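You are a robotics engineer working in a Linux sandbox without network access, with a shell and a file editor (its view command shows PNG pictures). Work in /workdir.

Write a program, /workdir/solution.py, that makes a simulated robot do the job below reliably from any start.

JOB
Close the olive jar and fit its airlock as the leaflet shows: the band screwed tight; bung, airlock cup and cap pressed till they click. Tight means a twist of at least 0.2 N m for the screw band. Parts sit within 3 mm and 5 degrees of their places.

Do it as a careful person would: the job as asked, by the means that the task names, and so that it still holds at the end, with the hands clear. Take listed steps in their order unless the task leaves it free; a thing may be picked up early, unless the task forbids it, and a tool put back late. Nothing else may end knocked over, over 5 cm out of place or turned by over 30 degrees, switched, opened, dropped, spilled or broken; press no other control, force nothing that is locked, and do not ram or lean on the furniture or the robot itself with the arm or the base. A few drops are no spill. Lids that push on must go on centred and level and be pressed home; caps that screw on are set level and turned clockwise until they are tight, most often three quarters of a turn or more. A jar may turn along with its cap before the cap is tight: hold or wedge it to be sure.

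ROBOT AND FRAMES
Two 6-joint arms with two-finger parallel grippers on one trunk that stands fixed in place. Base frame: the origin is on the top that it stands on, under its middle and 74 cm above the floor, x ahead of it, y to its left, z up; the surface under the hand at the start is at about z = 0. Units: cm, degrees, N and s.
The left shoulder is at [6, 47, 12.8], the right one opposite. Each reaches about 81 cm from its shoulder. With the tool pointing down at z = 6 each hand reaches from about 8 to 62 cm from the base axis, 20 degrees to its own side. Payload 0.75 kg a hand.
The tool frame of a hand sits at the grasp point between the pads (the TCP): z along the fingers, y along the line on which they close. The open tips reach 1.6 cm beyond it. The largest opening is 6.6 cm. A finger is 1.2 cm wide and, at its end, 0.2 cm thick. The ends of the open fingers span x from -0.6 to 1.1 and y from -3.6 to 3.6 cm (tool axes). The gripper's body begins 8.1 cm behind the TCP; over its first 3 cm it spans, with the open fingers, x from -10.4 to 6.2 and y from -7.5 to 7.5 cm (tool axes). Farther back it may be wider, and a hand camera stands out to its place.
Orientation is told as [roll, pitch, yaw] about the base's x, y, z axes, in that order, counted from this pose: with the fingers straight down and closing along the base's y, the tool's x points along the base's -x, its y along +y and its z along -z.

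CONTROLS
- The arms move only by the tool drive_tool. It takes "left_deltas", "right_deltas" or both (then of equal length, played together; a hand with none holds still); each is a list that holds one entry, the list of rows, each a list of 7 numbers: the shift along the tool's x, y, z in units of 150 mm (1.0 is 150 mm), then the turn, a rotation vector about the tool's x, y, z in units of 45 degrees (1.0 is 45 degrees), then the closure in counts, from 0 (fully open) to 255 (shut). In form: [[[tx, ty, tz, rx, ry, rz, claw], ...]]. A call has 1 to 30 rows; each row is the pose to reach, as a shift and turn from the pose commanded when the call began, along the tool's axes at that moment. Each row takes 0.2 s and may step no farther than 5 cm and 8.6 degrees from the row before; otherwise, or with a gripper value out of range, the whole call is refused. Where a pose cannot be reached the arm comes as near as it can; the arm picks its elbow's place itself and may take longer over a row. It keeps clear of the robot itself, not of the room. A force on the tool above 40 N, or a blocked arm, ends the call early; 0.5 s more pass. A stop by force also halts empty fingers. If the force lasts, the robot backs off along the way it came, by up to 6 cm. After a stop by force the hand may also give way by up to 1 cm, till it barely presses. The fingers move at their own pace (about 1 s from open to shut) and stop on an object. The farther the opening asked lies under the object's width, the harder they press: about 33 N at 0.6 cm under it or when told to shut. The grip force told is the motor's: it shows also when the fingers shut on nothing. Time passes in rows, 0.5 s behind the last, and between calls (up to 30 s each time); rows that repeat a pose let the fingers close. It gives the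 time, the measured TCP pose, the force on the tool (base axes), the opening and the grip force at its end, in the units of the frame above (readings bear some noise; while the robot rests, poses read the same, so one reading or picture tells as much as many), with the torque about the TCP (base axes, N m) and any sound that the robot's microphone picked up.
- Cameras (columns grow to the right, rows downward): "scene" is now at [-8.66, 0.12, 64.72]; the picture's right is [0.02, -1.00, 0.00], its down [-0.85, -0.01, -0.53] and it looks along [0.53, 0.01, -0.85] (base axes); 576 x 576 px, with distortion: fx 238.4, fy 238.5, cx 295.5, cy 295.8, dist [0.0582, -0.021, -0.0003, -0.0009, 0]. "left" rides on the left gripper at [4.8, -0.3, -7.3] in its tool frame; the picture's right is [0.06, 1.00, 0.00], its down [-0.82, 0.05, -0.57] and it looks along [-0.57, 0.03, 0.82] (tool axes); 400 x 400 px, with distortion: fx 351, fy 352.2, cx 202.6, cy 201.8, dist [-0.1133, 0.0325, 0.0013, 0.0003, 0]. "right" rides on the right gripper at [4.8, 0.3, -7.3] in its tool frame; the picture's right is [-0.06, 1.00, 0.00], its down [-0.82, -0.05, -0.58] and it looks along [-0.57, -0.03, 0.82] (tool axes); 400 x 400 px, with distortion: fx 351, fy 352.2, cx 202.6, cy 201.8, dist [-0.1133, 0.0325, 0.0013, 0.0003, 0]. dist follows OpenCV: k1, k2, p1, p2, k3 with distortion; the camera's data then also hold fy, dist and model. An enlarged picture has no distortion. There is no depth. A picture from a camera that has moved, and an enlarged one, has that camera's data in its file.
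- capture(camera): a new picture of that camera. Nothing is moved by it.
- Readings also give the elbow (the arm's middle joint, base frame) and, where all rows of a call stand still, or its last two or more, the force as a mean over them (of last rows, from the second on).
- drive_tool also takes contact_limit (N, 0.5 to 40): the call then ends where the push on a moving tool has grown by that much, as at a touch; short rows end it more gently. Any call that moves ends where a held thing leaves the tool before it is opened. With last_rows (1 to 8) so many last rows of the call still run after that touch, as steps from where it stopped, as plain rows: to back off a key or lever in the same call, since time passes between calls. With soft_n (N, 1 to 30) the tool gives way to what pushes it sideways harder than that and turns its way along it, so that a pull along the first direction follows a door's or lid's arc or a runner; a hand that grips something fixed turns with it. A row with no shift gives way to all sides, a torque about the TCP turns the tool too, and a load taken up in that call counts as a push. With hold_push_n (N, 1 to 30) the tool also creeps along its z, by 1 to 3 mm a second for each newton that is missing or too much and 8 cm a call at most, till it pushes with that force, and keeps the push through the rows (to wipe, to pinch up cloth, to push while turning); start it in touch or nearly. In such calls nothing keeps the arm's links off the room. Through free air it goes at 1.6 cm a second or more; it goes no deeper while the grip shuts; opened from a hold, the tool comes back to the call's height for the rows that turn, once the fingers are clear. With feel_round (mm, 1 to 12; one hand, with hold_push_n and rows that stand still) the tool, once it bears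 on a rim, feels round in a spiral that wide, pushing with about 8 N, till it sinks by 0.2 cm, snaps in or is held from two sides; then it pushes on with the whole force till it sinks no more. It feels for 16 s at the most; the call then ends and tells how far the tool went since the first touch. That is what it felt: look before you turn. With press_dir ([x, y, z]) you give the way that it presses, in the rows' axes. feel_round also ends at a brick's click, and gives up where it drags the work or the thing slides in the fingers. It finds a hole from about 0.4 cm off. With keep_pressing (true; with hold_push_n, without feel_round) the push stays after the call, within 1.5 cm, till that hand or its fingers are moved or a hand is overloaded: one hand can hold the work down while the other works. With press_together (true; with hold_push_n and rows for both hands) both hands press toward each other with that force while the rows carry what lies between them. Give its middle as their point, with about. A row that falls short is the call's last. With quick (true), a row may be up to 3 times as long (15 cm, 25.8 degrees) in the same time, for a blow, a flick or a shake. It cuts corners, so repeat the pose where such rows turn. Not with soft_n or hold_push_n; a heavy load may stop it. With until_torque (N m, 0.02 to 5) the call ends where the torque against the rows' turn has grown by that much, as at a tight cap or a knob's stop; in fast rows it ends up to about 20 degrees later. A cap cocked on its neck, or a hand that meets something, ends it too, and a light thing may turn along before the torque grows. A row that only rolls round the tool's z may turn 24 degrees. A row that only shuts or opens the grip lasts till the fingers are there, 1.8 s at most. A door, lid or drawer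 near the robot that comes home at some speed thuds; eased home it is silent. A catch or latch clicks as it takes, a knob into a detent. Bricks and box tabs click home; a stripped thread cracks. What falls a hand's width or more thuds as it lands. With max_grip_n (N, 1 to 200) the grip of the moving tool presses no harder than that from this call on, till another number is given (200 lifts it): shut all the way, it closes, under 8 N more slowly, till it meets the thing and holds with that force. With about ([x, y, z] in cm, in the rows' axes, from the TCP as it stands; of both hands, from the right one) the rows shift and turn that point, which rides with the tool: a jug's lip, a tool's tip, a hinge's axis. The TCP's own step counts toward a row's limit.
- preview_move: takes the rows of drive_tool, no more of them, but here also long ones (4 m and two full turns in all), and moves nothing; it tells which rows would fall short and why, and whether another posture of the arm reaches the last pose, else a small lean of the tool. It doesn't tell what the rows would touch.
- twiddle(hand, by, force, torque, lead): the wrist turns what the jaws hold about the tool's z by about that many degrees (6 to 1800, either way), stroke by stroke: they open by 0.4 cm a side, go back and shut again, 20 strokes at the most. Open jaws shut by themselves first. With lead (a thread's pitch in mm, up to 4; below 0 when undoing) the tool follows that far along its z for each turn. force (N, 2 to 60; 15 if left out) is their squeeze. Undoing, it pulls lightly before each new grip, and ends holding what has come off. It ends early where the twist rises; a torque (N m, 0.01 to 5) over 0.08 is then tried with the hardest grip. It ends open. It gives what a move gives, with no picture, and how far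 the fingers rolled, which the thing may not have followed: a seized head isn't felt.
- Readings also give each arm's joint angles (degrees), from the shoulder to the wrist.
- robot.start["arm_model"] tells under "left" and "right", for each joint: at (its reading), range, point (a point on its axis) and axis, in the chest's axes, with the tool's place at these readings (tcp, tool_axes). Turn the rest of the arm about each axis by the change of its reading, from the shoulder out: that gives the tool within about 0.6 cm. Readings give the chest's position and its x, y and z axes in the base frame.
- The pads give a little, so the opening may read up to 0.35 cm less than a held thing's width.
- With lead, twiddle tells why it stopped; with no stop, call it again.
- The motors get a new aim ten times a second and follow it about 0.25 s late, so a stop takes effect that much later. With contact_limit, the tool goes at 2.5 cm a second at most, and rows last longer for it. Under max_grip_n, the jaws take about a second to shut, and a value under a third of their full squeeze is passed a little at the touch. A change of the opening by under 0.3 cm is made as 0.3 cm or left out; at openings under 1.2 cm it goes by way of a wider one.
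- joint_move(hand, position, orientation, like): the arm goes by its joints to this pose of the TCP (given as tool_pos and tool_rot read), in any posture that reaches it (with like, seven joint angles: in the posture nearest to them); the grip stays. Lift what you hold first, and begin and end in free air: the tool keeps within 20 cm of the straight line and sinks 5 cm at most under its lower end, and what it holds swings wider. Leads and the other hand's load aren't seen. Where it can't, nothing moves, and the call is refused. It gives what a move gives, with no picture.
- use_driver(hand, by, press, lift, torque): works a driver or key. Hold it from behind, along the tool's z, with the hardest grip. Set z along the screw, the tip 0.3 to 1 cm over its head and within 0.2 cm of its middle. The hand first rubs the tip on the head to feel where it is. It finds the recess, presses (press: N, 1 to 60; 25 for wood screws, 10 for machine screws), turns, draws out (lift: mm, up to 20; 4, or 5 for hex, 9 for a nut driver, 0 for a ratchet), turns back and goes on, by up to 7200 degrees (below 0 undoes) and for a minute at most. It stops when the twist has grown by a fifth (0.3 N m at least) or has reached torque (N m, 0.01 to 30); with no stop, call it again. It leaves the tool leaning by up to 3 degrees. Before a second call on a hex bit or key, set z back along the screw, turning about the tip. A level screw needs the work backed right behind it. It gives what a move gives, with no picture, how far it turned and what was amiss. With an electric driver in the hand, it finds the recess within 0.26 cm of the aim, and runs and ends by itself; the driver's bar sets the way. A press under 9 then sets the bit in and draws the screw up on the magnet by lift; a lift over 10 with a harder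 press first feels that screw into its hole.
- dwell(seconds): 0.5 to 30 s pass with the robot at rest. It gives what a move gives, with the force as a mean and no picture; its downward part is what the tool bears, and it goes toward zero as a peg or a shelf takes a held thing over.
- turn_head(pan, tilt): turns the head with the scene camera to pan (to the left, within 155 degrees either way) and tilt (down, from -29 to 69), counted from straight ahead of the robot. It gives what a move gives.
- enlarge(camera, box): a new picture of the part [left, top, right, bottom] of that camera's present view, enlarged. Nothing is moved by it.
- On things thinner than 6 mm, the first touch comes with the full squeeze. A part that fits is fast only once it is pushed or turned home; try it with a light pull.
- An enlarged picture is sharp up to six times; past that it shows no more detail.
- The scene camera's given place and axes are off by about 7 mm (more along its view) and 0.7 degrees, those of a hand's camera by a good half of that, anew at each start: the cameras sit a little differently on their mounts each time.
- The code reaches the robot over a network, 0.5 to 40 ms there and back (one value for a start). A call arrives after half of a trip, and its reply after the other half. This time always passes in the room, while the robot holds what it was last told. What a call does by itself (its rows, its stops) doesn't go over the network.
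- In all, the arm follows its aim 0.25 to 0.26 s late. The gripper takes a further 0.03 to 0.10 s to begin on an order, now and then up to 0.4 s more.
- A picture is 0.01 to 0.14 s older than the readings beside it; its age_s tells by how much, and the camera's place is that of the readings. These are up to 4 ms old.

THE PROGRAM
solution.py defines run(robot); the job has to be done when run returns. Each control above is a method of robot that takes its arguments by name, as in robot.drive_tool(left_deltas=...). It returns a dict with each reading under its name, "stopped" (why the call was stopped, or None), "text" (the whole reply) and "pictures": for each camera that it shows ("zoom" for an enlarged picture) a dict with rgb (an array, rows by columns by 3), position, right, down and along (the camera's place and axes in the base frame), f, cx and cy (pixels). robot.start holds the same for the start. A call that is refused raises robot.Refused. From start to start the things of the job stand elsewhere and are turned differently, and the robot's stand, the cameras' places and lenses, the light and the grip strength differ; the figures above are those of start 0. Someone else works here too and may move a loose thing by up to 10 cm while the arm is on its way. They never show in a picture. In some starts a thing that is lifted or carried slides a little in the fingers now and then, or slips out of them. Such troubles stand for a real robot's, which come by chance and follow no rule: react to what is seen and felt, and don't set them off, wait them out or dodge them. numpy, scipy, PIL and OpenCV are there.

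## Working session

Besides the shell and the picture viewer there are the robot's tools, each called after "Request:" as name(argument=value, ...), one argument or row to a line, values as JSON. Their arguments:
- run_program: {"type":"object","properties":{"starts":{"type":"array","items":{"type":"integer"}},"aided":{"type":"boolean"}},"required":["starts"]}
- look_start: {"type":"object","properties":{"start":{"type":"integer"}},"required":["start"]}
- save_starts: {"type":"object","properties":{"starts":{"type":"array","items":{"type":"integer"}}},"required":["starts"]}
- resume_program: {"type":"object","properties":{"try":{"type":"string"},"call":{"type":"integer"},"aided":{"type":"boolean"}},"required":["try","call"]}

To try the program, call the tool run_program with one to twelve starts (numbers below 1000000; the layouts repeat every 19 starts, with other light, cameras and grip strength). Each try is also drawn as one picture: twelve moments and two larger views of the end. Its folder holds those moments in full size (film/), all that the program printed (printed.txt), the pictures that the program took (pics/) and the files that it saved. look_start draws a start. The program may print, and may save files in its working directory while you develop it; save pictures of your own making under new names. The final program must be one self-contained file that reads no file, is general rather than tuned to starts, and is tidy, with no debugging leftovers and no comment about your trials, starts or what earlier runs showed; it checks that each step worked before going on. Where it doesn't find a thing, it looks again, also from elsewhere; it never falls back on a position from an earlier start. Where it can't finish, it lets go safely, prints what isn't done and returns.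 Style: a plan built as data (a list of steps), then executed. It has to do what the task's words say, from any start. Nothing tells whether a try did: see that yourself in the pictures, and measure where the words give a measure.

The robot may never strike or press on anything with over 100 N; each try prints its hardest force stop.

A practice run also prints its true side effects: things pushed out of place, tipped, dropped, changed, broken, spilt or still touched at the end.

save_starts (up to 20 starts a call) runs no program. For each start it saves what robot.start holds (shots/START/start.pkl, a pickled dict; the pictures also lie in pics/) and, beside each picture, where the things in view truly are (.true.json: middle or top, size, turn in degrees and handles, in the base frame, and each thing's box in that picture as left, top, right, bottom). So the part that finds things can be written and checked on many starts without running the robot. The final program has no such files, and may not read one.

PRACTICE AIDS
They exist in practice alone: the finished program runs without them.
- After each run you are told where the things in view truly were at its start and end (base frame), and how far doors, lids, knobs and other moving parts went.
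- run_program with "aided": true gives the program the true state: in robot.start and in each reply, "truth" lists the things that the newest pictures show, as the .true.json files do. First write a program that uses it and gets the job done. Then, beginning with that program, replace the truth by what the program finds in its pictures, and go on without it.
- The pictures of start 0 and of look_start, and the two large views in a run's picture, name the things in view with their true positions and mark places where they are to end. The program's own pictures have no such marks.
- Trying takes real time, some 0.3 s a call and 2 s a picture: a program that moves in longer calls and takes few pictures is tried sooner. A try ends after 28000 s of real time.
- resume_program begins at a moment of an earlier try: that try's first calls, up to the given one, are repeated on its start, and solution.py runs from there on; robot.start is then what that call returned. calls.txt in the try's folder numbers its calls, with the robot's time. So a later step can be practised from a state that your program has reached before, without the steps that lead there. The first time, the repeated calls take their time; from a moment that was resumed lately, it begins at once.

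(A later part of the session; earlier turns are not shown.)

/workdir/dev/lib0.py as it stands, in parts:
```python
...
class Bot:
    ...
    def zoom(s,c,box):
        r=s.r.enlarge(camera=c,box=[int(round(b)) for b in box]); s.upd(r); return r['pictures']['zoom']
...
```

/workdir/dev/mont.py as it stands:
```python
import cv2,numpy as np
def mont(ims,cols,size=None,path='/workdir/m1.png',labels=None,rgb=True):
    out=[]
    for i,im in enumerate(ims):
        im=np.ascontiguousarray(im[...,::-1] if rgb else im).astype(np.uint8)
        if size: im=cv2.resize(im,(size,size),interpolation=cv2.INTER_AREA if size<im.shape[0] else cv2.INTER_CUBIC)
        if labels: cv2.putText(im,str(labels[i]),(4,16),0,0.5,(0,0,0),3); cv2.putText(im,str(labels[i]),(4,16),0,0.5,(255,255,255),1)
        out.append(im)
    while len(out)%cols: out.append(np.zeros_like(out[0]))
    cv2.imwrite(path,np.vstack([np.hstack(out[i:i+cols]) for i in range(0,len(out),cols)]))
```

View /workdir/m1.png

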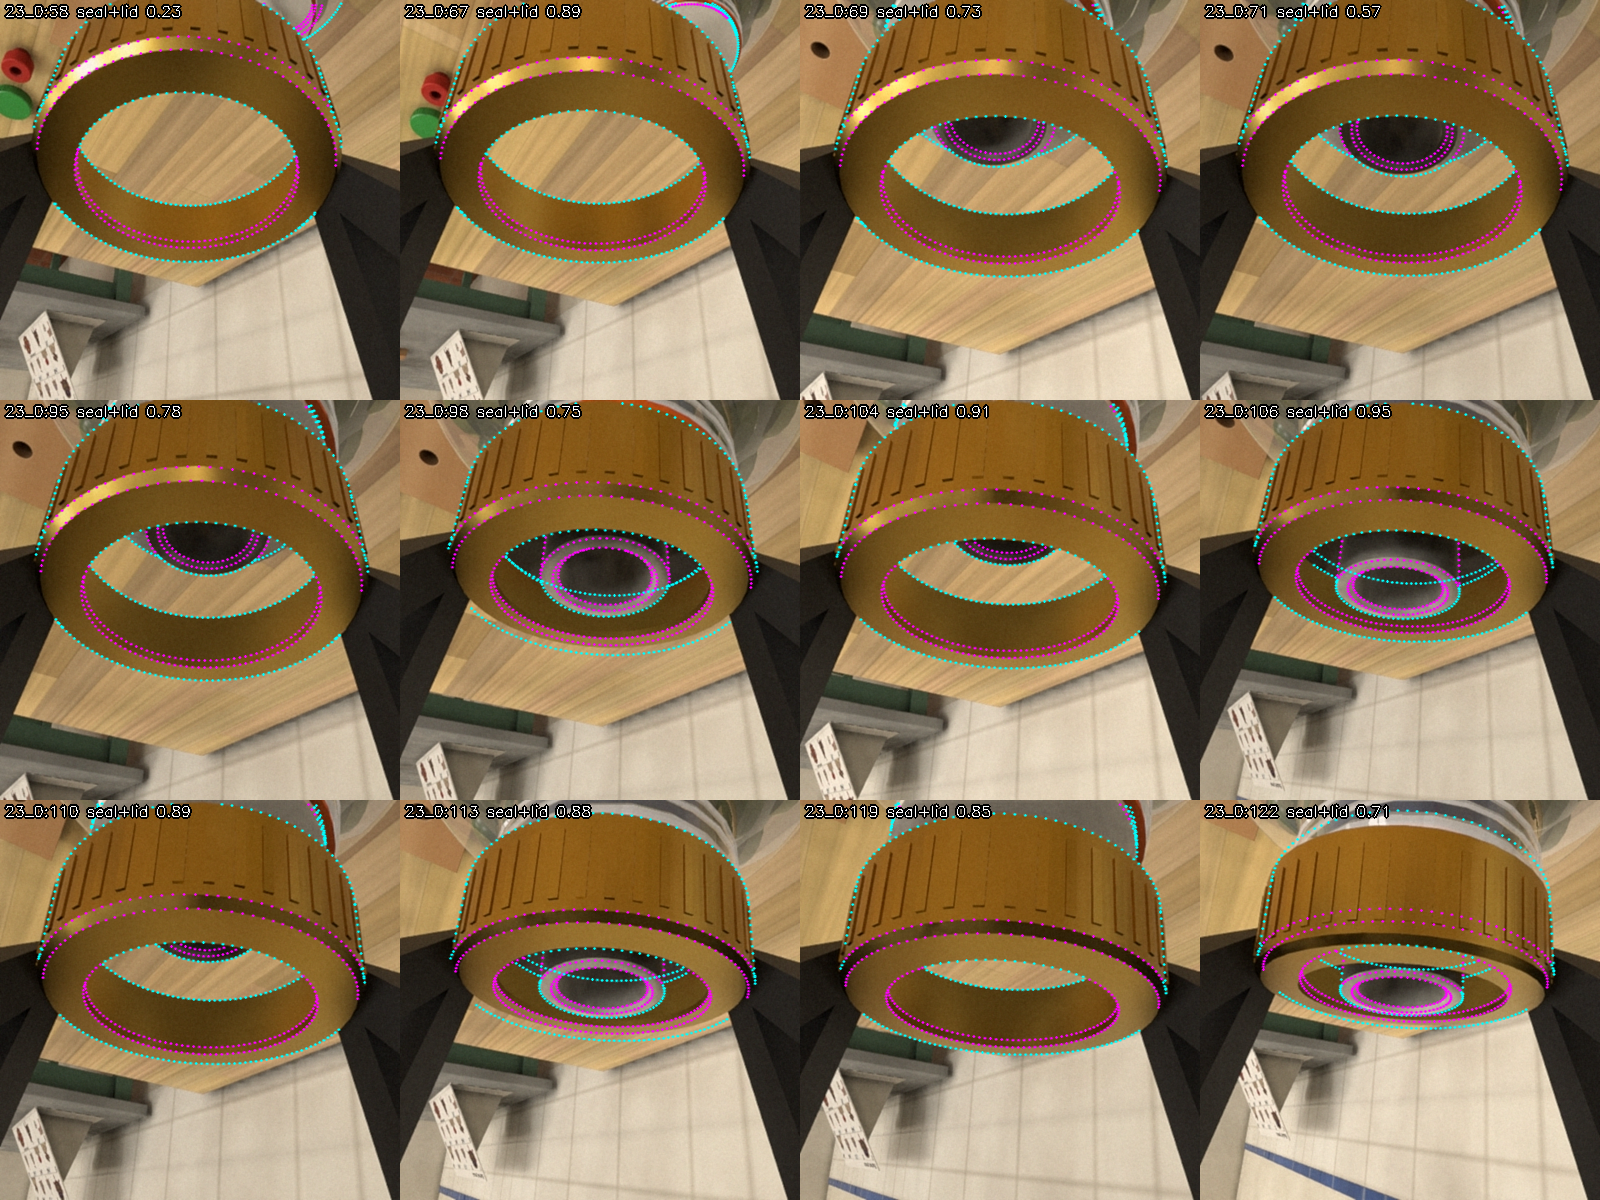

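```bash
cd /workdir; for s in 6 10; do echo == $s; cut -c1-200 runs/023_start$s/log.txt | grep -n -B7 -m2 "TROUBLE" ; done; ls runs/023_start6/pics | tail -12
```

```text
== 6
57-[67 134]   fit#33 seal moved [-0.05 -0.01 -0.07] turn [-0.02  0.22  0.  ] at [24.1   3.37 15.87] sup 0.96 fill 0.93 
58-[67 134]   fit#34 jar moved [-0.29  0.33  0.08] turn [-0.  0.  0.] at [23.86  3.71  0.12] sup 0.53 fill 0.69 rel [ 0.23 -0.34  0.  ]
59-[67 134] GAUGE seal [-0.05 -0.01 -0.07] slant 0.2
60-[67 134] put lid
61-[67 134] take left lid
62-[69 139]   fit#35 lid moved [ 0.58 -0.01 -0.15] turn [-0.23  0.33  0.  ] at [33.4  18.9  -0.15] sup 0.95 fill 0.99 
63-[71 142]   fit#36 lid moved [-0.16 -0.06 -0.04] turn [-0.  0.  0.] at [33.3  18.88 -0.19] sup 0.00 fill 0.00 
64:[71 142] TROUBLE the lid is not where it was expected
65-[71 142] clear_up
66:[79 149] TROUBLE the jar is not to be seen
== 10
40-[43 95]   fit#23 weight moved [ 0.04 -0.01 -0.1 ] turn [-0.53 -0.41  0.  ] at [20.47 -4.28 13.01] sup 0.74 fill 0.89 
41-[43 95]   fit#24 jar moved [-0.    0.03 -0.02] turn [-0. -0.  0.] at [20.42 -4.24  0.01] sup 0.90 fill 0.95 rel [ 0.05 -0.04  0.  ]
42-[43 95] GAUGE weight [ 0.05 -0.04 -0.08] slant 0.7
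43-[43 95] put seal
44-[43 95] take right seal
45-[46 106]   fit#25 seal moved [ 0.62 -0.42 -0.01] turn [-1.12  0.27  0.  ] at [ 38.14 -15.9   -0.01] sup 0.95 fill 0.98 
46-[48 108]   fit#26 seal moved [ 0.15 -0.13 -0.04] turn [-0.03 -0.04  0.  ] at [ 38.33 -15.88  -0.01] sup 0.02 fill 0.00 
47:[48 108] TROUBLE the seal is not where it was expected
48-[48 108] clear_up
49:[56 116] TROUBLE the jar is not to be seen
132_zoom.json
132_zoom.png
133_zoom.json
133_zoom.png
134_scene.json
134_scene.png
135_zoom.json
135_zoom.png
136_zoom.json
136_zoom.png
137_zoom.json
137_zoom.png
```

```bash
cd /workdir; cut -c1-190 runs/023_start3/log.txt | awk '/\] put band/{f=1} /\] screw band/{f=0} /\] put bung/{f=1} f' | grep -v "fit#.*moved \[ *-\?0\.0" | head -130
```

```text
[93 176] put band
[93 176] take left band
[95 183]   fit#48 band moved [ 1.36 -0.2   0.15] turn [ 0.63 -0.11  0.  ] at [23.12 35.54  0.15] sup 0.96 fill 0.89 
[97 186]    TRUE weight [-0.1  0.1 14.4] tilt 0
[102 196] align left band
[103 196]    TRUE band [-3.6 -0.3 27.4] tilt 1 yaw -38.0
[103 196]   fit#52 seal+lid moved [ 0.16 -0.16 -0.45] turn [ 0.16 -0.21  0.  ] at [30.61  1.59 -0.19] sup 0.94 fill 0.98 rel [-3.81 -0.22  0.  ]
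[106 202]    TRUE band [ 0.1 -0.1 18.8] tilt 0 yaw -37.0
[106 202]   fit#54 seal+lid moved [-0.13  0.15  0.29] turn [-0.01 -0.   -0.  ] at [30.38  1.66  0.08] sup 0.95 fill 0.92 rel [ 0.03 -0.17  0.  ]
[108 205]    TRUE band [ 0.1  0.1 19.5] tilt 0 yaw -37.0
[108 205]   fit#55 band moved [ 0.   -0.01  0.03] turn [-0.05 -0.02  0.  ] at [30.42  1.62 18.74] sup 0.98 fill 0.85 
[110 209]    TRUE band [ 0.2  0.  19.4] tilt 1 yaw -41.0
[115 221] bear 1.85 0.0 went [-0.06 -0.14 -1.61] F [2.7, -3.8, 14.2]
[117 222]    TRUE band [ 0.   0.  16.8] tilt 0 yaw -42.0
[117 222] GAUGE band [-0.05 -0.1   0.63] slant 0.2
[197 386] put bung
[197 386] take right bung
[200 397]   fit#76 bung moved [0.45 0.82 0.23] turn [ 2.97  0.8  -0.  ] at [ 23.2  -26.38   0.23] sup 0.94 fill 0.93 
[202 399]   fit#77 bung moved [0.29 0.19 0.25] turn [0.01 0.02 0.  ] at [ 23.61 -26.67   0.36] sup 0.04 fill 0.00 
[202 399] TROUBLE the bung is not where it was expected
[202 399] clear_up
[210 406] SURVEY jar[29.09  2.38]s0:0.89 bung[ 19.73 -32.53]s0:0.98 float[17.34  3.74]s0:0.98 cap[ 23.04 -20.55]s0:0.98 cup[  7.34 -15.06]s90:0.98 fix 142
[210 406] put bung
[210 406] take right bung
[212 431]   fit#81 bung moved [0.58 0.48 0.15] turn [ 0.1   0.19 -0.  ] at [ 20.3  -32.04   0.15] sup 0.96 fill 0.93 
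[214 434]   fit#82 bung moved [-0.14  0.02  0.04] turn [-0.43 -0.22 -0.  ] at [ 20.2  -32.05   0.19] sup 0.96 fill 0.92 
[221 448] align right bung
[222 448]    TRUE bung [ 1.7 -4.1 25.8] tilt 3
[222 448]   fit#86 bung moved [-0.   -0.03  0.  ] turn [-0.13  0.11  0.01] at [31.31 -0.68 24.77] sup 0.66 fill 0.89 
[222 448]   fit#87 bung moved [-0.   -0.04  0.01] turn [-0.4  -0.    0.01] at [31.31 -0.7  24.77] sup 0.66 fill 0.89 
[222 448]   fit#88 lid+band moved [0.78 0.9  0.5 ] turn [-0.31  0.53  0.  ] at [29.71  3.19  0.5 ] sup 0.84 fill 0.80 rel [ 1.37 -4.02  0.  ]
[225 454]    TRUE bung [ 0.3  0.1 21.8] tilt 5
[225 454]   fit#89 bung moved [ 0.    0.03 -0.01] turn [0.64 0.51 0.01] at [29.96  3.44 20.67] sup 0.68 fill 0.88 
[225 454]   fit#90 bung moved [ 0.    0.03 -0.02] turn [0.63 0.49 0.01] at [29.97  3.44 20.67] sup 0.67 fill 0.88 
[225 454]   fit#91 lid+band moved [-0.24  0.01 -0.19] turn [-0.01  0.   -0.  ] at [29.73  3.35  0.32] sup 0.87 fill 0.87 rel [0.23 0.09 0.  ]
[227 458]    TRUE bung [ 0.1  0.  21.1] tilt 5
[231 468] bear 2.08 6.0 went [-0.03  0.   -3.54] F [0.3, 0.9, -0.6]
[233 470]    TRUE bung [ 0.   0.1 18.5] tilt 0
[233 470]   fit#94 bung moved [-0.13  0.08 -0.26] turn [-3.05  5.72 -0.12] at [29.38  3.18 15.57] sup 0.12 fill 0.57 
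[233 470] GAUGE bung [0.01 0.09 0.12] slant 0.6
[235 474] press bung
[241 483] bear 1.81 8.0 went [ 0.    0.01 -1.57] F [5.1, 13.1, 22.8]
[251 499] bear 2.06 12.0 went [-0.08 -0.06 -1.81] F [2.3, 5.0, 19.4]
[259 511] TEXT heard: snap
[259 511] bear 1.77 16.0 went [-0.09  0.06 -1.61] F [3.2, 4.4, 20.1]
[262 516] put cup
[262 516] way_to_relay cup
[262 516] take right cup
[264 521]    TRUE bung [ 0.   0.1 18.4] tilt 0
[264 521]   fit#103 cup moved [ 0.62  0.08 -0.01] turn [-0.   -0.53 -5.81] at [  4.48 -14.6    1.76] sup 0.96 fill 0.98 
[270 530] set_down right cup
[273 537] STOP stopped in row 8 (right hand): the force on the tool changed by as much as was asked; the commanded pose now lies on the row's line, as far along as the tool got
[275 540] take right cup
[277 544]   fit#106 cup moved [ 0.3   0.59 -0.01] turn [-0.   -0.6   0.98] at [  6.76 -23.78   1.3 ] sup 0.91 fill 0.97 
[286 560] align right cup
[287 560]    TRUE cup [-2.6 -7.8 26.9] tilt 4
[287 560]   fit#111 band+bung moved [-0.4  -0.1   0.29] turn [ 0.14  0.55 -0.  ] at [29.15  3.21  0.6 ] sup 0.71 fill 0.92 rel [-2.64 -8.46  0.  ]
[290 566]    TRUE cup [-1.1 -0.7 23.7] tilt 5
[290 566]   fit#112 cup moved [ 0.    0.   -0.02] turn [-0.1  -0.11 -0.  ] at [28.29  1.64 20.75] sup 0.79 fill 1.00 
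[290 566] TROUBLE the bung is not where it was expected
[290 566] clear_up
[294 574]    TRUE cup [ -1.2 -45.9  31.6] tilt 61
[296 574]    TRUE weight [-0.1  0.1 14.4] tilt 0
[297 574] SURVEY jar[29.4   2.48]s0:0.86 float[17.34  3.74]s0:0.98 cap[ 23.04 -20.55]s0:0.98 fix 142
[297 574] set_down right cup
[300 590] STOP stopped in row 8 (right hand): the force on the tool changed by as much as was asked; the commanded pose now lies on the row's line, as far along as the tool got
[302 593] put cup
[302 593] take right cup
[312 606]   fit#120 cup moved [ 0.   -0.03 -0.  ] turn [ 0.02 -0.25  0.86] at [  6.15 -24.8    5.59] sup 0.93 fill 0.98 
[312 606] TROUBLE there is no free way for the right arm
[312 606] clear_up
[316 613]    TRUE cup [ -1.2 -45.5  31.5] tilt 60
[318 613]    TRUE lid [ 0.   0.1 17.2] tilt 0; cup [ -1.2 -45.5  31.6] tilt 60
[319 613] SURVEY jar[29.4   2.48]s0:0.86 float[17.34  3.74]s0:0.98 cap[ 23.04 -20.55]s0:0.98 fix 142
[319 613] set_down right cup
[322 630] STOP stopped in row 8 (right hand): the force on the tool changed by as much as was asked; the commanded pose now lies on the row's line, as far along as the tool got
[324 633] put cup
[324 633] take right cup
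[326 636]    TRUE band [ 0.   0.  16.2] tilt 0 yaw 128.0
[326 636]   fit#124 cup moved [-0.    0.17  0.08] turn [-0.01  0.49 -0.69] at [  6.42 -24.13   1.44] sup 0.93 fill 0.97 
[334 646]   fit#127 cup moved [ 0.11 -0.02  0.08] turn [ 0.01 -0.4   0.57] at [  6.23 -25.     5.6 ] sup 0.91 fill 0.98 
[334 646] TROUBLE there is no free way for the right arm
[334 646] clear_up
[338 653]    TRUE cup [ -1.1 -45.5  31.5] tilt 63
[341 653] SURVEY jar[29.4   2.48]s0:0.87 float[17.34  3.74]s0:0.98 cap[ 23.04 -20.55]s0:0.98 fix 142
[341 653] set_down right cup
[344 670] STOP stopped in row 8 (right hand): the force on the tool changed by as much as was asked; the commanded pose now lies on the row's line, as far along as the tool got
[346 673] put cup
[346 673] take right cup
[356 686] TROUBLE there is no free way for the right arm
[356 686] clear_up
[360 693]    TRUE cup [ -1.1 -45.6  31.4] tilt 60
[363 693] SURVEY jar[29.39  2.48]s0:0.86 float[17.34  3.74]s0:0.98 cap[ 23.04 -20.55]s0:0.98 fix 142
[363 693] set_down right cup
[366 710] STOP stopped in row 8 (right hand): the force on the tool changed by as much as was asked; the commanded pose now lies on the row's line, as far along as the tool got
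[368 713] put cup
[368 713] take right cup
[378 726] TROUBLE there is no free way for the right arm
[378 726] clear_up
[382 732]    TRUE cup [ -1.  -45.4  31.7] tilt 61
[385 732] SURVEY jar[29.38  2.48]s0:0.86 float[17.34  3.74]s0:0.98 cap[ 23.03 -20.55]s0:0.98 fix 142
[385 732] set_down right cup
[388 751] STOP stopped in row 8 (right hand): the force on the tool changed by as much as was asked; the commanded pose now lies on the row's line, as far along as the tool got
[390 754] put cup
[390 754] take right cup
[401 769] STOP stopped in row 4 (right hand): the held thing left the tool; the commanded pose is now the measured one
[401 769] TROUBLE the right arm stopped in row 4 (right hand): the held thing left the tool; the commanded pose is now the measured one
[401 769] clear_up
[408 775] SURVEY jar[29.41  2.47]s0:0.86 float[17.34  3.74]s0:0.98 cap[ 23.03 -20.55]s0:0.98 cup[  8.55 -26.1 ]s90:0.94 fix 142
[408 775] set_down right cup
[411 797] STOP stopped in row 8 (right hand): the force on the tool changed by as much as was asked; the commanded pose now lies on the row's line, as far along as the tool got
[413 800] put cup
[413 800] way_to_relay cup
[413 800] take right cup
[415 804]   fit#152 cup moved [ 0.64  0.67 -1.11] turn [ 0.   -0.58 -1.76] at [  6.58 -24.45  -0.53] sup 0.00 fill 0.00 
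[415 804] TROUBLE the cup is not where it was expected
[415 804] clear_up
[423 812] SURVEY jar[29.41  2.48]s0:0.87 float[17.34  3.74]s0:0.98 cap[ 23.03 -20.55]s0:0.98 cup[  9.14 -30.66]s90:0.94 fix 142
[423 812] put cup
[423 812] take right cup
[425 830]   fit#156 cup moved [ 0.51  0.51 -0.73] turn [ 0.26 -2.05 -5.5 ] at [  6.15 -30.25   0.94] sup 0.84 fill 0.98 
[427 833]   fit#157 cup moved [ 0.17 -0.39  0.09] turn [-0.05  1.63 -0.4 ] at [  5.99 -30.62   1.38] sup 0.96 fill 0.97 
[436 847] STOP stopped in row 5 (right hand): the held thing left the tool; the commanded pose is now the measured one
[436 847] TROUBLE the right arm stopped in row 5 (right hand): the held thing left the tool; the commanded pose is now the measured one
[436 847] clear_up
[444 853] SURVEY jar[29.4   2.48]s0:0.87 float[17.35  3.75]s0:0.98 cap[ 23.04 -20.55]s0:0.98 fix 142
[444 853] put cup
[469 916] TROUBLE the cup is nowhere to be seen
[469 916] clear_up
[477 921] SURVEY jar[29.41  2.48]s0:0.86 float[17.35  3.75]s0:0.98 cap[ 23.04 -20.55]s0:0.98 fix 142
```

```bash
cd /workdir; ls runs/023_start3/pics | tail -5; ls runs/023_start10/pics | tail -4; cd dev; python3 - <<'E'
from env import *
ims=[cv2.imread(f)[:,:,::-1] for f in ['/workdir/runs/023_start6/pics/135_zoom.png']+[sorted(glob.glob('/workdir/runs/023_start10/pics/*zoom.png'))[-3],sorted(glob.glob('/workdir/runs/023_start3/pics/*zoom.png'))[-1]]]
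mont(ims,3,530)
E
```

```text
577_right.png
581_left.json
581_left.png
584_right.json
584_right.png
108_zoom.json
108_zoom.png
109_zoom.json
109_zoom.png
```

View /workdir/m1.png

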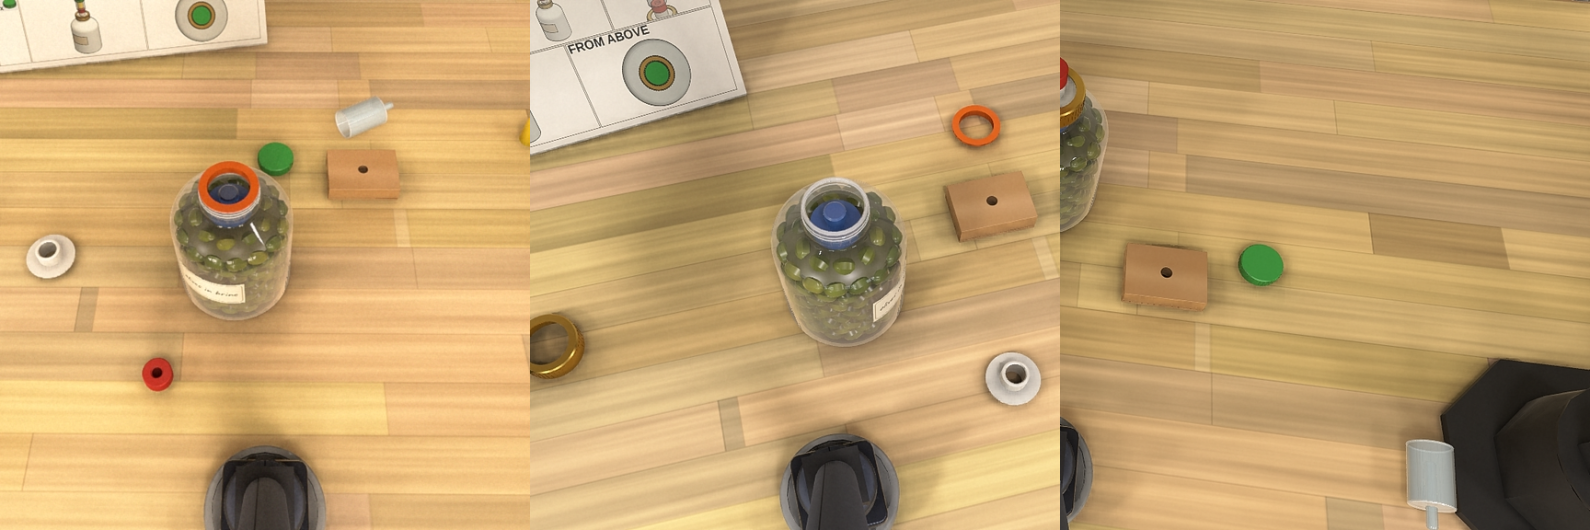

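```bash
cd /workdir; cut -c1-170 runs/023_start7/log.txt | awk '/\] put bung/{f=1} f' | grep -v "fit#.*moved \[ *-\?0\.0.*sup 0\.[89]" | grep -v -E "clear_up|STOP stopped.*force on" | head -150
```

```text
[251 481] put bung
[251 481] take right bung
[254 491]   fit#96 bung moved [0.57 0.03 0.21] turn [ 2.57  2.48 -0.  ] at [ 25.96 -26.35   0.21] sup 0.97 fill 0.95 
[256 494]   fit#97 bung moved [0.   0.11 0.16] turn [-0.34 -0.19 -0.  ] at [ 26.34 -26.64   0.39] sup 0.97 fill 0.95 
[262 503]   fit#99 bung moved [0.15 0.23 0.16] turn [ 1.43 -1.01 -0.02] at [ 25.93 -26.95   4.21] sup 0.79 fill 0.95 
[263 507] align right bung
[264 507]    TRUE bung [ 0.5 -5.  26.7] tilt 2
[264 507]   fit#100 bung moved [ 0.03 -0.05 -0.02] turn [0.1  0.02 0.  ] at [38.57 -3.35 25.88] sup 0.79 fill 0.91 
[264 507]   fit#101 lid+band moved [0.65 0.65 0.26] turn [ 1.91  1.07 -0.  ] at [37.95  2.33  0.27] sup 0.78 fill 0.79 rel [ 0.14 -4.83  0.02]
[267 513]    TRUE bung [ 0.4 -0.2 20.7] tilt 2
[267 513]   fit#103 lid+band moved [-0.23  0.02  0.31] turn [0.   0.01 0.  ] at [38.26  1.4   0.39] sup 0.83 fill 0.85 rel [ 0.19 -0.13  0.  ]
[269 516]    TRUE seal [ 0.  -0.1 16.3] tilt 0; bung [ 0.1 -0.1 21.1] tilt 2
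[269 516]   fit#104 bung moved [-0.02 -0.02  0.1 ] turn [ 0.19 -0.06 -0.  ] at [38.14  1.36 20.4 ] sup 1.00 fill 0.92 
[269 516]   fit#105 lid+band moved [-0.12 -0.09  0.2 ] turn [-0.01 -0.01  0.  ] at [38.14  1.3   0.59] sup 0.80 fill 0.85 rel [0.01 0.05 0.  ]
[271 519]    TRUE lid [ 0.1 -0.1 17.2] tilt 0; bung [ 0.2 -0.1 21. ] tilt 1
[271 519]   fit#106 bung moved [ 0.02 -0.02  0.03] turn [-0.02 -0.06  0.  ] at [38.23  1.32 20.36] sup 1.00 fill 0.92 
[271 519]   fit#107 lid+band moved [0.01 0.01 0.01] turn [-0.01 -0.01 -0.  ] at [38.15  1.31  0.6 ] sup 0.78 fill 0.86 rel [0.08 0.01 0.  ]
[278 535] bear 1.85 6.0 went [ 0.   -0.09 -2.68] F [2.3, 3.1, 6.8]
[280 536]    TRUE bung [ 0.1 -0.2 18.5] tilt 0
[280 536]   fit#108 bung moved [ 0.11  0.14 -0.13] turn [ 1.1  -2.05  0.05] at [38.2   1.24 16.64] sup 0.40 fill 0.60 
[280 536]   fit#109 bung moved [0.55 0.98 0.57] turn [ 1.25 -1.23  0.03] at [38.62  2.08 17.34] sup 0.56 fill 0.92 
[280 536] GAUGE bung [ 0.54  0.67 -0.44] slant 1.0
[281 539] align right bung
[282 539]    TRUE bung [ 0.  -0.1 21.6] tilt 0
[282 539]   fit#111 bung moved [-0.44 -0.77  0.48] turn [-1.14  0.01 -0.02] at [38.11  1.28 20.88] sup 0.95 fill 0.93 
[285 545]    TRUE bung [ 0.  0. 21.] tilt 1
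[291 560] bear 2.13 6.0 went [ 0.07 -0.15 -2.35] F [1.5, 4.3, 8.1]
[292 561] TEXT heard: thud
[293 561]   fit#115 bung moved [-0.37 -0.1  -0.08] turn [-0.8   4.58 -0.1 ] at [37.31  0.67 17.15] sup 0.37 fill 0.00 
[293 561]   fit#116 bung moved [-0.1   0.05 -0.49] turn [-0.63  1.63 -0.03] at [37.65  0.82 16.73] sup 0.50 fill 0.00 
[293 561] TROUBLE the bung is not where it was expected
[295 564] STOP stopped in row 3 (right hand): the held thing left the tool; the commanded pose is now the measured one
[295 564] TROUBLE the right arm stopped in row 3 (right hand): the held thing left the tool; the commanded pose is now the measured one
[303 572] SURVEY jar[36.6  0.9]s0:0.79 cap[14.66 -2.89]s0:0.96 float[ 38.37 -26.91]s0:0.93 bung[33.18 56.91]s90:0.90 cup[ 13.07 -19.92]s90:0.87 fix 142
[303 572] put bung
[303 572] way_to_relay bung
[303 572] take left bung
[306 603]   fit#120 bung moved [-0.22  0.88 -0.81] turn [-0.01 -0.17 -4.39] at [34.25 57.6   0.59] sup 0.99 fill 0.94 
[312 612]   fit#122 bung moved [0.03 0.08 0.52] turn [-0.73 -4.7   1.16] at [33.69 57.27  5.17] sup 0.68 fill 0.90 
[312 612]   fit#123 bung moved [0.03 0.08 0.52] turn [-0.74 -4.76  1.17] at [33.69 57.27  5.18] sup 0.68 fill 0.90 
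[312 612] set_down left bung
[324 638] SURVEY jar[36.61  0.9 ]s0:0.78 cap[14.67 -2.89]s0:0.96 bung[32.01 34.67]s0:0.95 float[ 38.37 -26.92]s0:0.93 cup[ 13.07 -19.9 ]s90:0.86 fix 142
[324 638] take left bung
[326 661]   fit#127 bung moved [0.64 0.69 0.05] turn [ 0.19  0.68 -0.  ] at [32.64 35.36  0.05] sup 0.96 fill 0.92 
[334 672]   fit#130 bung moved [ 0.2  -0.19  0.19] turn [-0.54 -0.65  0.01] at [32.18 35.35  3.93] sup 0.87 fill 0.94 
[335 677] align left bung
[336 677]    TRUE bung [-5.1  0.2 26.8] tilt 3
[336 677]   fit#131 bung moved [ 0.    0.01 -0.06] turn [ 0.25 -0.2   0.02] at [32.99  0.78 25.5 ] sup 0.85 fill 0.90 
[336 677]   fit#132 lid+band moved [ 1.41 -0.4   0.09] turn [ 0.67 -0.03  0.  ] at [38.03  0.7   0.09] sup 0.83 fill 0.81 rel [-5.03  0.38  0.  ]
[339 683]    TRUE bung [-0.1 -0.3 21.4] tilt 0
[339 683]   fit#134 lid+band moved [-0.01  0.26 -0.07] turn [-0.  0.  0.] at [38.01  0.63  0.02] sup 0.78 fill 0.82 rel [-0.03 -0.29  0.  ]
[341 687]    TRUE weight [ 0.  -0.1 14.4] tilt 0; bung [-0.1 -0.1 21.2] tilt 0
[345 697] bear 2.12 6.0 went [ 0.05 -0.09 -2.49] F [2.3, -0.8, 3.8]
[347 698]    TRUE band [ 0.   0.  16.2] tilt 0 yaw 68.0; bung [ 0.3 -0.4 19.1] tilt 28
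[347 698]   fit#137 bung moved [ 0.52 -0.72  0.43] turn [-3.33 -1.7   0.01] at [38.62 -0.17 17.06] sup 0.61 fill 0.82 
[347 698]   fit#138 bung moved [ 0.69 -0.74  0.42] turn [ 0.93  0.25 -0.01] at [38.74 -0.09 17.05] sup 0.69 fill 0.85 
[347 698] GAUGE bung [ 0.75 -0.73 -0.08] slant 2.5
[348 701] align left bung
[349 701]    TRUE bung [ 0.2 -0.5 21.6] tilt 27
[349 701]   fit#140 bung moved [0.05 0.04 0.07] turn [0.2  2.18 0.09] at [38.66 -0.15 19.59] sup 0.53 fill 0.88 
[349 701]   fit#141 bung moved [0.04 0.04 0.07] turn [0.16 2.32 0.09] at [38.65 -0.14 19.6 ] sup 0.51 fill 0.87 
[352 708]    TRUE seal [ 0.  -0.1 16.3] tilt 0; bung [-0.5  0.4 21.7] tilt 23
[352 708]   fit#143 bung moved [-0.21 -0.05  0.02] turn [-0.53  3.15  0.  ] at [37.7   0.59 19.84] sup 0.65 fill 0.86 
[352 708]   fit#144 bung moved [-0.21 -0.03  0.04] turn [0.04 4.37 0.  ] at [37.67  0.61 19.86] sup 0.65 fill 0.87 
[356 719] bear 2.09 6.0 went [-0.11  0.11 -2.55] F [0.8, 1.7, 7.6]
[358 720]    TRUE bung [-1.1  1.  19.7] tilt 12
[358 720]   fit#146 bung moved [-0.43  0.47 -0.18] turn [0.64 0.81 0.  ] at [36.86  1.77 16.43] sup 0.32 fill 0.37 
[358 720]   fit#147 bung moved [-0.37  0.28  1.73] turn [-4.76 -4.12  0.  ] at [37.03  1.45 18.33] sup 0.71 fill 0.87 
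[358 720] GAUGE bung [-0.85  0.95  1.12] slant 5.6
[359 722] align left bung
[360 722]    TRUE lid [ 0.1 -0.1 17.2] tilt 0; bung [-1.1  1.1 21. ] tilt 12
[360 722]   fit#149 bung moved [ 0.09 -0.07 -0.1 ] turn [ 0.5  -0.63  0.07] at [37.16  1.43 19.52] sup 0.59 fill 0.87 
[360 722]   fit#150 bung moved [ 0.09 -0.06 -0.08] turn [2.5  1.57 0.05] at [37.11  1.49 19.54] sup 0.64 fill 0.87 
[363 728]    TRUE bung [-0.3  0.1 21.4] tilt 14
[367 738] bear 1.94 6.0 went [ 0.05 -0.07 -1.03] F [5.8, -4.8, 21.1]
[369 739]    TRUE bung [-0.7  0.6 19.7] tilt 13
[369 739]   fit#154 bung moved [ 0.02 -0.04  0.18] turn [ 1.21 -1.16  0.01] at [37.56  0.97 18.2 ] sup 0.64 fill 0.87 
[369 739]   fit#155 bung moved [ 0.   -0.04  0.19] turn [ 2.02 -1.5   0.02] at [37.55  0.99 18.2 ] sup 0.61 fill 0.88 
[369 739] GAUGE bung [-0.32  0.41  0.93] slant 1.5
[370 742] align left bung
[371 742]    TRUE bung [-0.7  0.5 20.9] tilt 13
[371 742]   fit#157 bung moved [-0.09  0.05  0.01] turn [ 1.07 -0.19  0.02] at [37.5   1.05 19.38] sup 0.55 fill 0.87 
[371 742]   fit#158 bung moved [-0.09  0.05  0.02] turn [ 1.08 -0.21  0.02] at [37.5   1.05 19.38] sup 0.53 fill 0.87 
[374 748]    TRUE bung [-0.2  0.2 21.7] tilt 13
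[374 748]   fit#160 bung moved [-0.14  0.1   0.11] turn [ 1.89  0.98 -0.  ] at [37.8   0.77 20.24] sup 0.51 fill 0.85 
[374 748]   fit#161 bung moved [-0.13  0.1   0.11] turn [ 1.76  1.34 -0.  ] at [37.79  0.77 20.23] sup 0.52 fill 0.86 
[379 760] bear 2.27 6.0 went [ 0.   -0.04 -0.01] F [-2.1, 5.5, 39.2]
[381 762]    TRUE weight [ 0.   0.  14.4] tilt 0; seal [ 0.   0.  16.3] tilt 0; bung [-0.4  0.4 20.8] tilt 8; JAR [37.5, 1.2, 8.3, -54.0, 0]
[381 762]   fit#163 bung moved [-0.03  0.05  0.05] turn [ 1.2   2.09 -0.03] at [37.48  0.88 19.44] sup 0.60 fill 0.87 
[381 762]   fit#164 bung moved [-0.03  0.05  0.05] turn [ 1.5   2.   -0.02] at [37.47  0.88 19.43] sup 0.64 fill 0.87 
[381 762] GAUGE bung [-0.42  0.34  2.18] slant 0.5
[382 764] TROUBLE the bung does not go into its place
[386 771]    TRUE lid [ 0.1  0.  17.2] tilt 0; bung [-8.3 41.2 32.3] tilt 35
[387 771]    TRUE band [ 0.   0.  16.2] tilt 0 yaw 68.0
[389 771] SURVEY jar[37.45  1.37]s0:0.79 cap[14.66 -2.9 ]s0:0.95 float[ 38.38 -26.92]s0:0.94 cup[ 13.07 -19.89]s90:0.87 fix 142
[389 771] set_down left bung
[395 801] put bung
[395 801] take left bung
[403 811]   fit#171 bung moved [ 0.11 -0.1   0.14] turn [-0.16 -0.8  -0.  ] at [32.61 35.77  4.05] sup 0.84 fill 0.93 
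[404 816] align left bung
[405 816]    TRUE bung [-4.5  0.9 26.8] tilt 4
[405 816]   fit#173 lid+band moved [ 0.61 -0.88  0.09] turn [ 0.55 -0.09  0.  ] at [38.09  0.65  0.09] sup 0.81 fill 0.79 rel [-4.43  0.95  0.  ]
[408 822]    TRUE bung [ 0.   0.  21.3] tilt 0
[410 825]   fit#176 bung moved [-0.07  0.08  0.06] turn [-0.21 -0.14  0.  ] at [38.    0.61 20.03] sup 1.00 fill 0.90 
[414 834] bear 2.34 6.0 went [ 0.03  0.05 -3.11] F [0.1, 1.5, 1.8]
[416 835]    TRUE bung [ 0.1  0.  18.5] tilt 1
[416 835]   fit#178 bung moved [ 0.04 -0.06  0.99] turn [-1.39 -0.76 -0.01] at [38.08  0.6  17.23] sup 0.56 fill 0.85 
[416 835]   fit#179 bung moved [ 0.43 -0.51  0.68] turn [-1.42 -0.52 -0.01] at [38.45  0.14 16.93] sup 0.50 fill 0.89 
[416 835] GAUGE bung [ 0.07 -0.05  0.11] slant 0.9
[418 839] press bung
[421 843]    TRUE bung [ 0.1  0.  18.5] tilt 0
[421 843]   fit#181 bung moved [ 0.1  -0.07  0.11] turn [-0.37 -0.15  0.  ] at [38.12  0.54 17.23] sup 0.91 fill 0.89 
[427 855] bear 1.38 8.0 went [-0.09  0.09 -1.11] F [0.2, 2.5, 11.0]
[432 860]   fit#183 bung moved [ 0.11 -0.08  0.11] turn [-0.36 -0.18  0.  ] at [38.14  0.53 17.23] sup 0.96 fill 0.88 
[438 872] TEXT heard: snap
[438 872] bear 1.49 12.0 went [-0.13  0.01 -1.3 ] F [5.9, -5.1, 14.1]
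[442 879] put cup
[442 879] take right cup
[445 888]    TRUE bung [ 0.1  0.  18.4] tilt 0
[445 888]   fit#185 cup moved [ 0.87 -0.02 -0.02] turn [ 0.59 -1.37 -4.65] at [ 10.62 -21.03   1.69] sup 0.76 fill 0.97 
[449 893]   fit#187 cup moved [ 0.   -0.   -0.02] turn [-0.01  0.03 -0.03] at [ 10.44 -21.16   1.86] sup 0.86 fill 0.97 
[454 904] align right cup
[455 904]    TRUE cup [-2.  -8.6 27.1] tilt 3
[455 904]   fit#190 band+bung moved [0.28 0.23 0.66] turn [-0.02  2.    0.  ] at [37.69  0.84  0.69] sup 0.83 fill 0.90 rel [-2.47 -8.55  0.01]
[458 910]    TRUE cup [-0.6 -1.7 23.8] tilt 1
[458 910]   fit#192 band+bung moved [-0.22 -0.    0.04] turn [0.   0.01 0.  ] at [38.4   0.84  0.82] sup 0.79 fill 0.95 rel [-0.79 -1.71  0.  ]
[460 913]    TRUE weight [ 0.   0.  14.4] tilt 0; cup [-0.9 -1.7 23.7] tilt 1
[465 925] bear 2.54 4.0 went [-0.04  0.03 -2.34] F [3.2, 3.7, 11.5]
[467 926]    TRUE seal [ 0.   0.  16.3] tilt 0; cup [ 0.1  0.1 21.6] tilt 3
[467 926]   fit#195 cup moved [-0.01  0.05  0.  ] turn [-2.4   1.74 -0.04] at [38.28  0.83 18.87] sup 0.72 fill 0.94 
[467 926]   fit#196 band+bung moved [-0.02  0.02 -0.01] turn [-0.    0.01  0.  ] at [38.36  0.86  0.78] sup 0.47 fill 0.73 rel [-0.08 -0.03  0.  ]
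[467 926] GAUGE cup [-0.1  -0.01  0.18] slant 3.1
[469 930] press cup
[472 939]    TRUE cup [ 0.1 -0.1 21.5] tilt 0
[472 939]   fit#197 cup moved [-0.4  -0.38 -0.51] turn [ 0.62 -0.41  0.  ] at [38.02  0.5  18.18] sup 0.95 fill 0.97 
[476 945]    TRUE lid [ 0.1  0.  17.2] tilt 0
[476 945]   fit#198 cup moved [ 0.15  0.12 -0.53] turn [ 0.23 -0.56  0.  ] at [38.15  0.56 18.16] sup 0.86 fill 0.98 
[478 948]    TRUE band [ 0.   0.  16.2] tilt 0 yaw 68.0
[479 951] bear 1.79 8.0 went [-0.11  0.17 -1.46] F [3.5, -3.6, 18.5]
[480 952] TEXT heard: snap
[483 958] put float
[483 958] way_to_relay float
[483 958] TROUBLE no hand can bring the float within reach
[488 966]    TRUE cup [ 0.1  0.  21.4] tilt 0
[491 966] SURVEY jar[36.63  0.88]s0:0.75 cap[14.66 -2.89]s0:0.96 float[ 38.37 -26.93]s0:0.93 fix 142
[491 966] put float
[491 966] way_to_relay float
[491 966] take right float
[493 982]   fit#203 float moved [ 1.49 -0.35  0.08] turn [-1.18 -1.77  0.  ] at [ 39.91 -27.31   0.08] sup 0.99 fill 0.97 
[501 992]   fit#207 float moved [ 0.   -0.01  0.02] turn [ 0.07 -0.06 -0.  ] at [ 39.61 -26.93   0.03] sup 0.99 fill 0.97 
```

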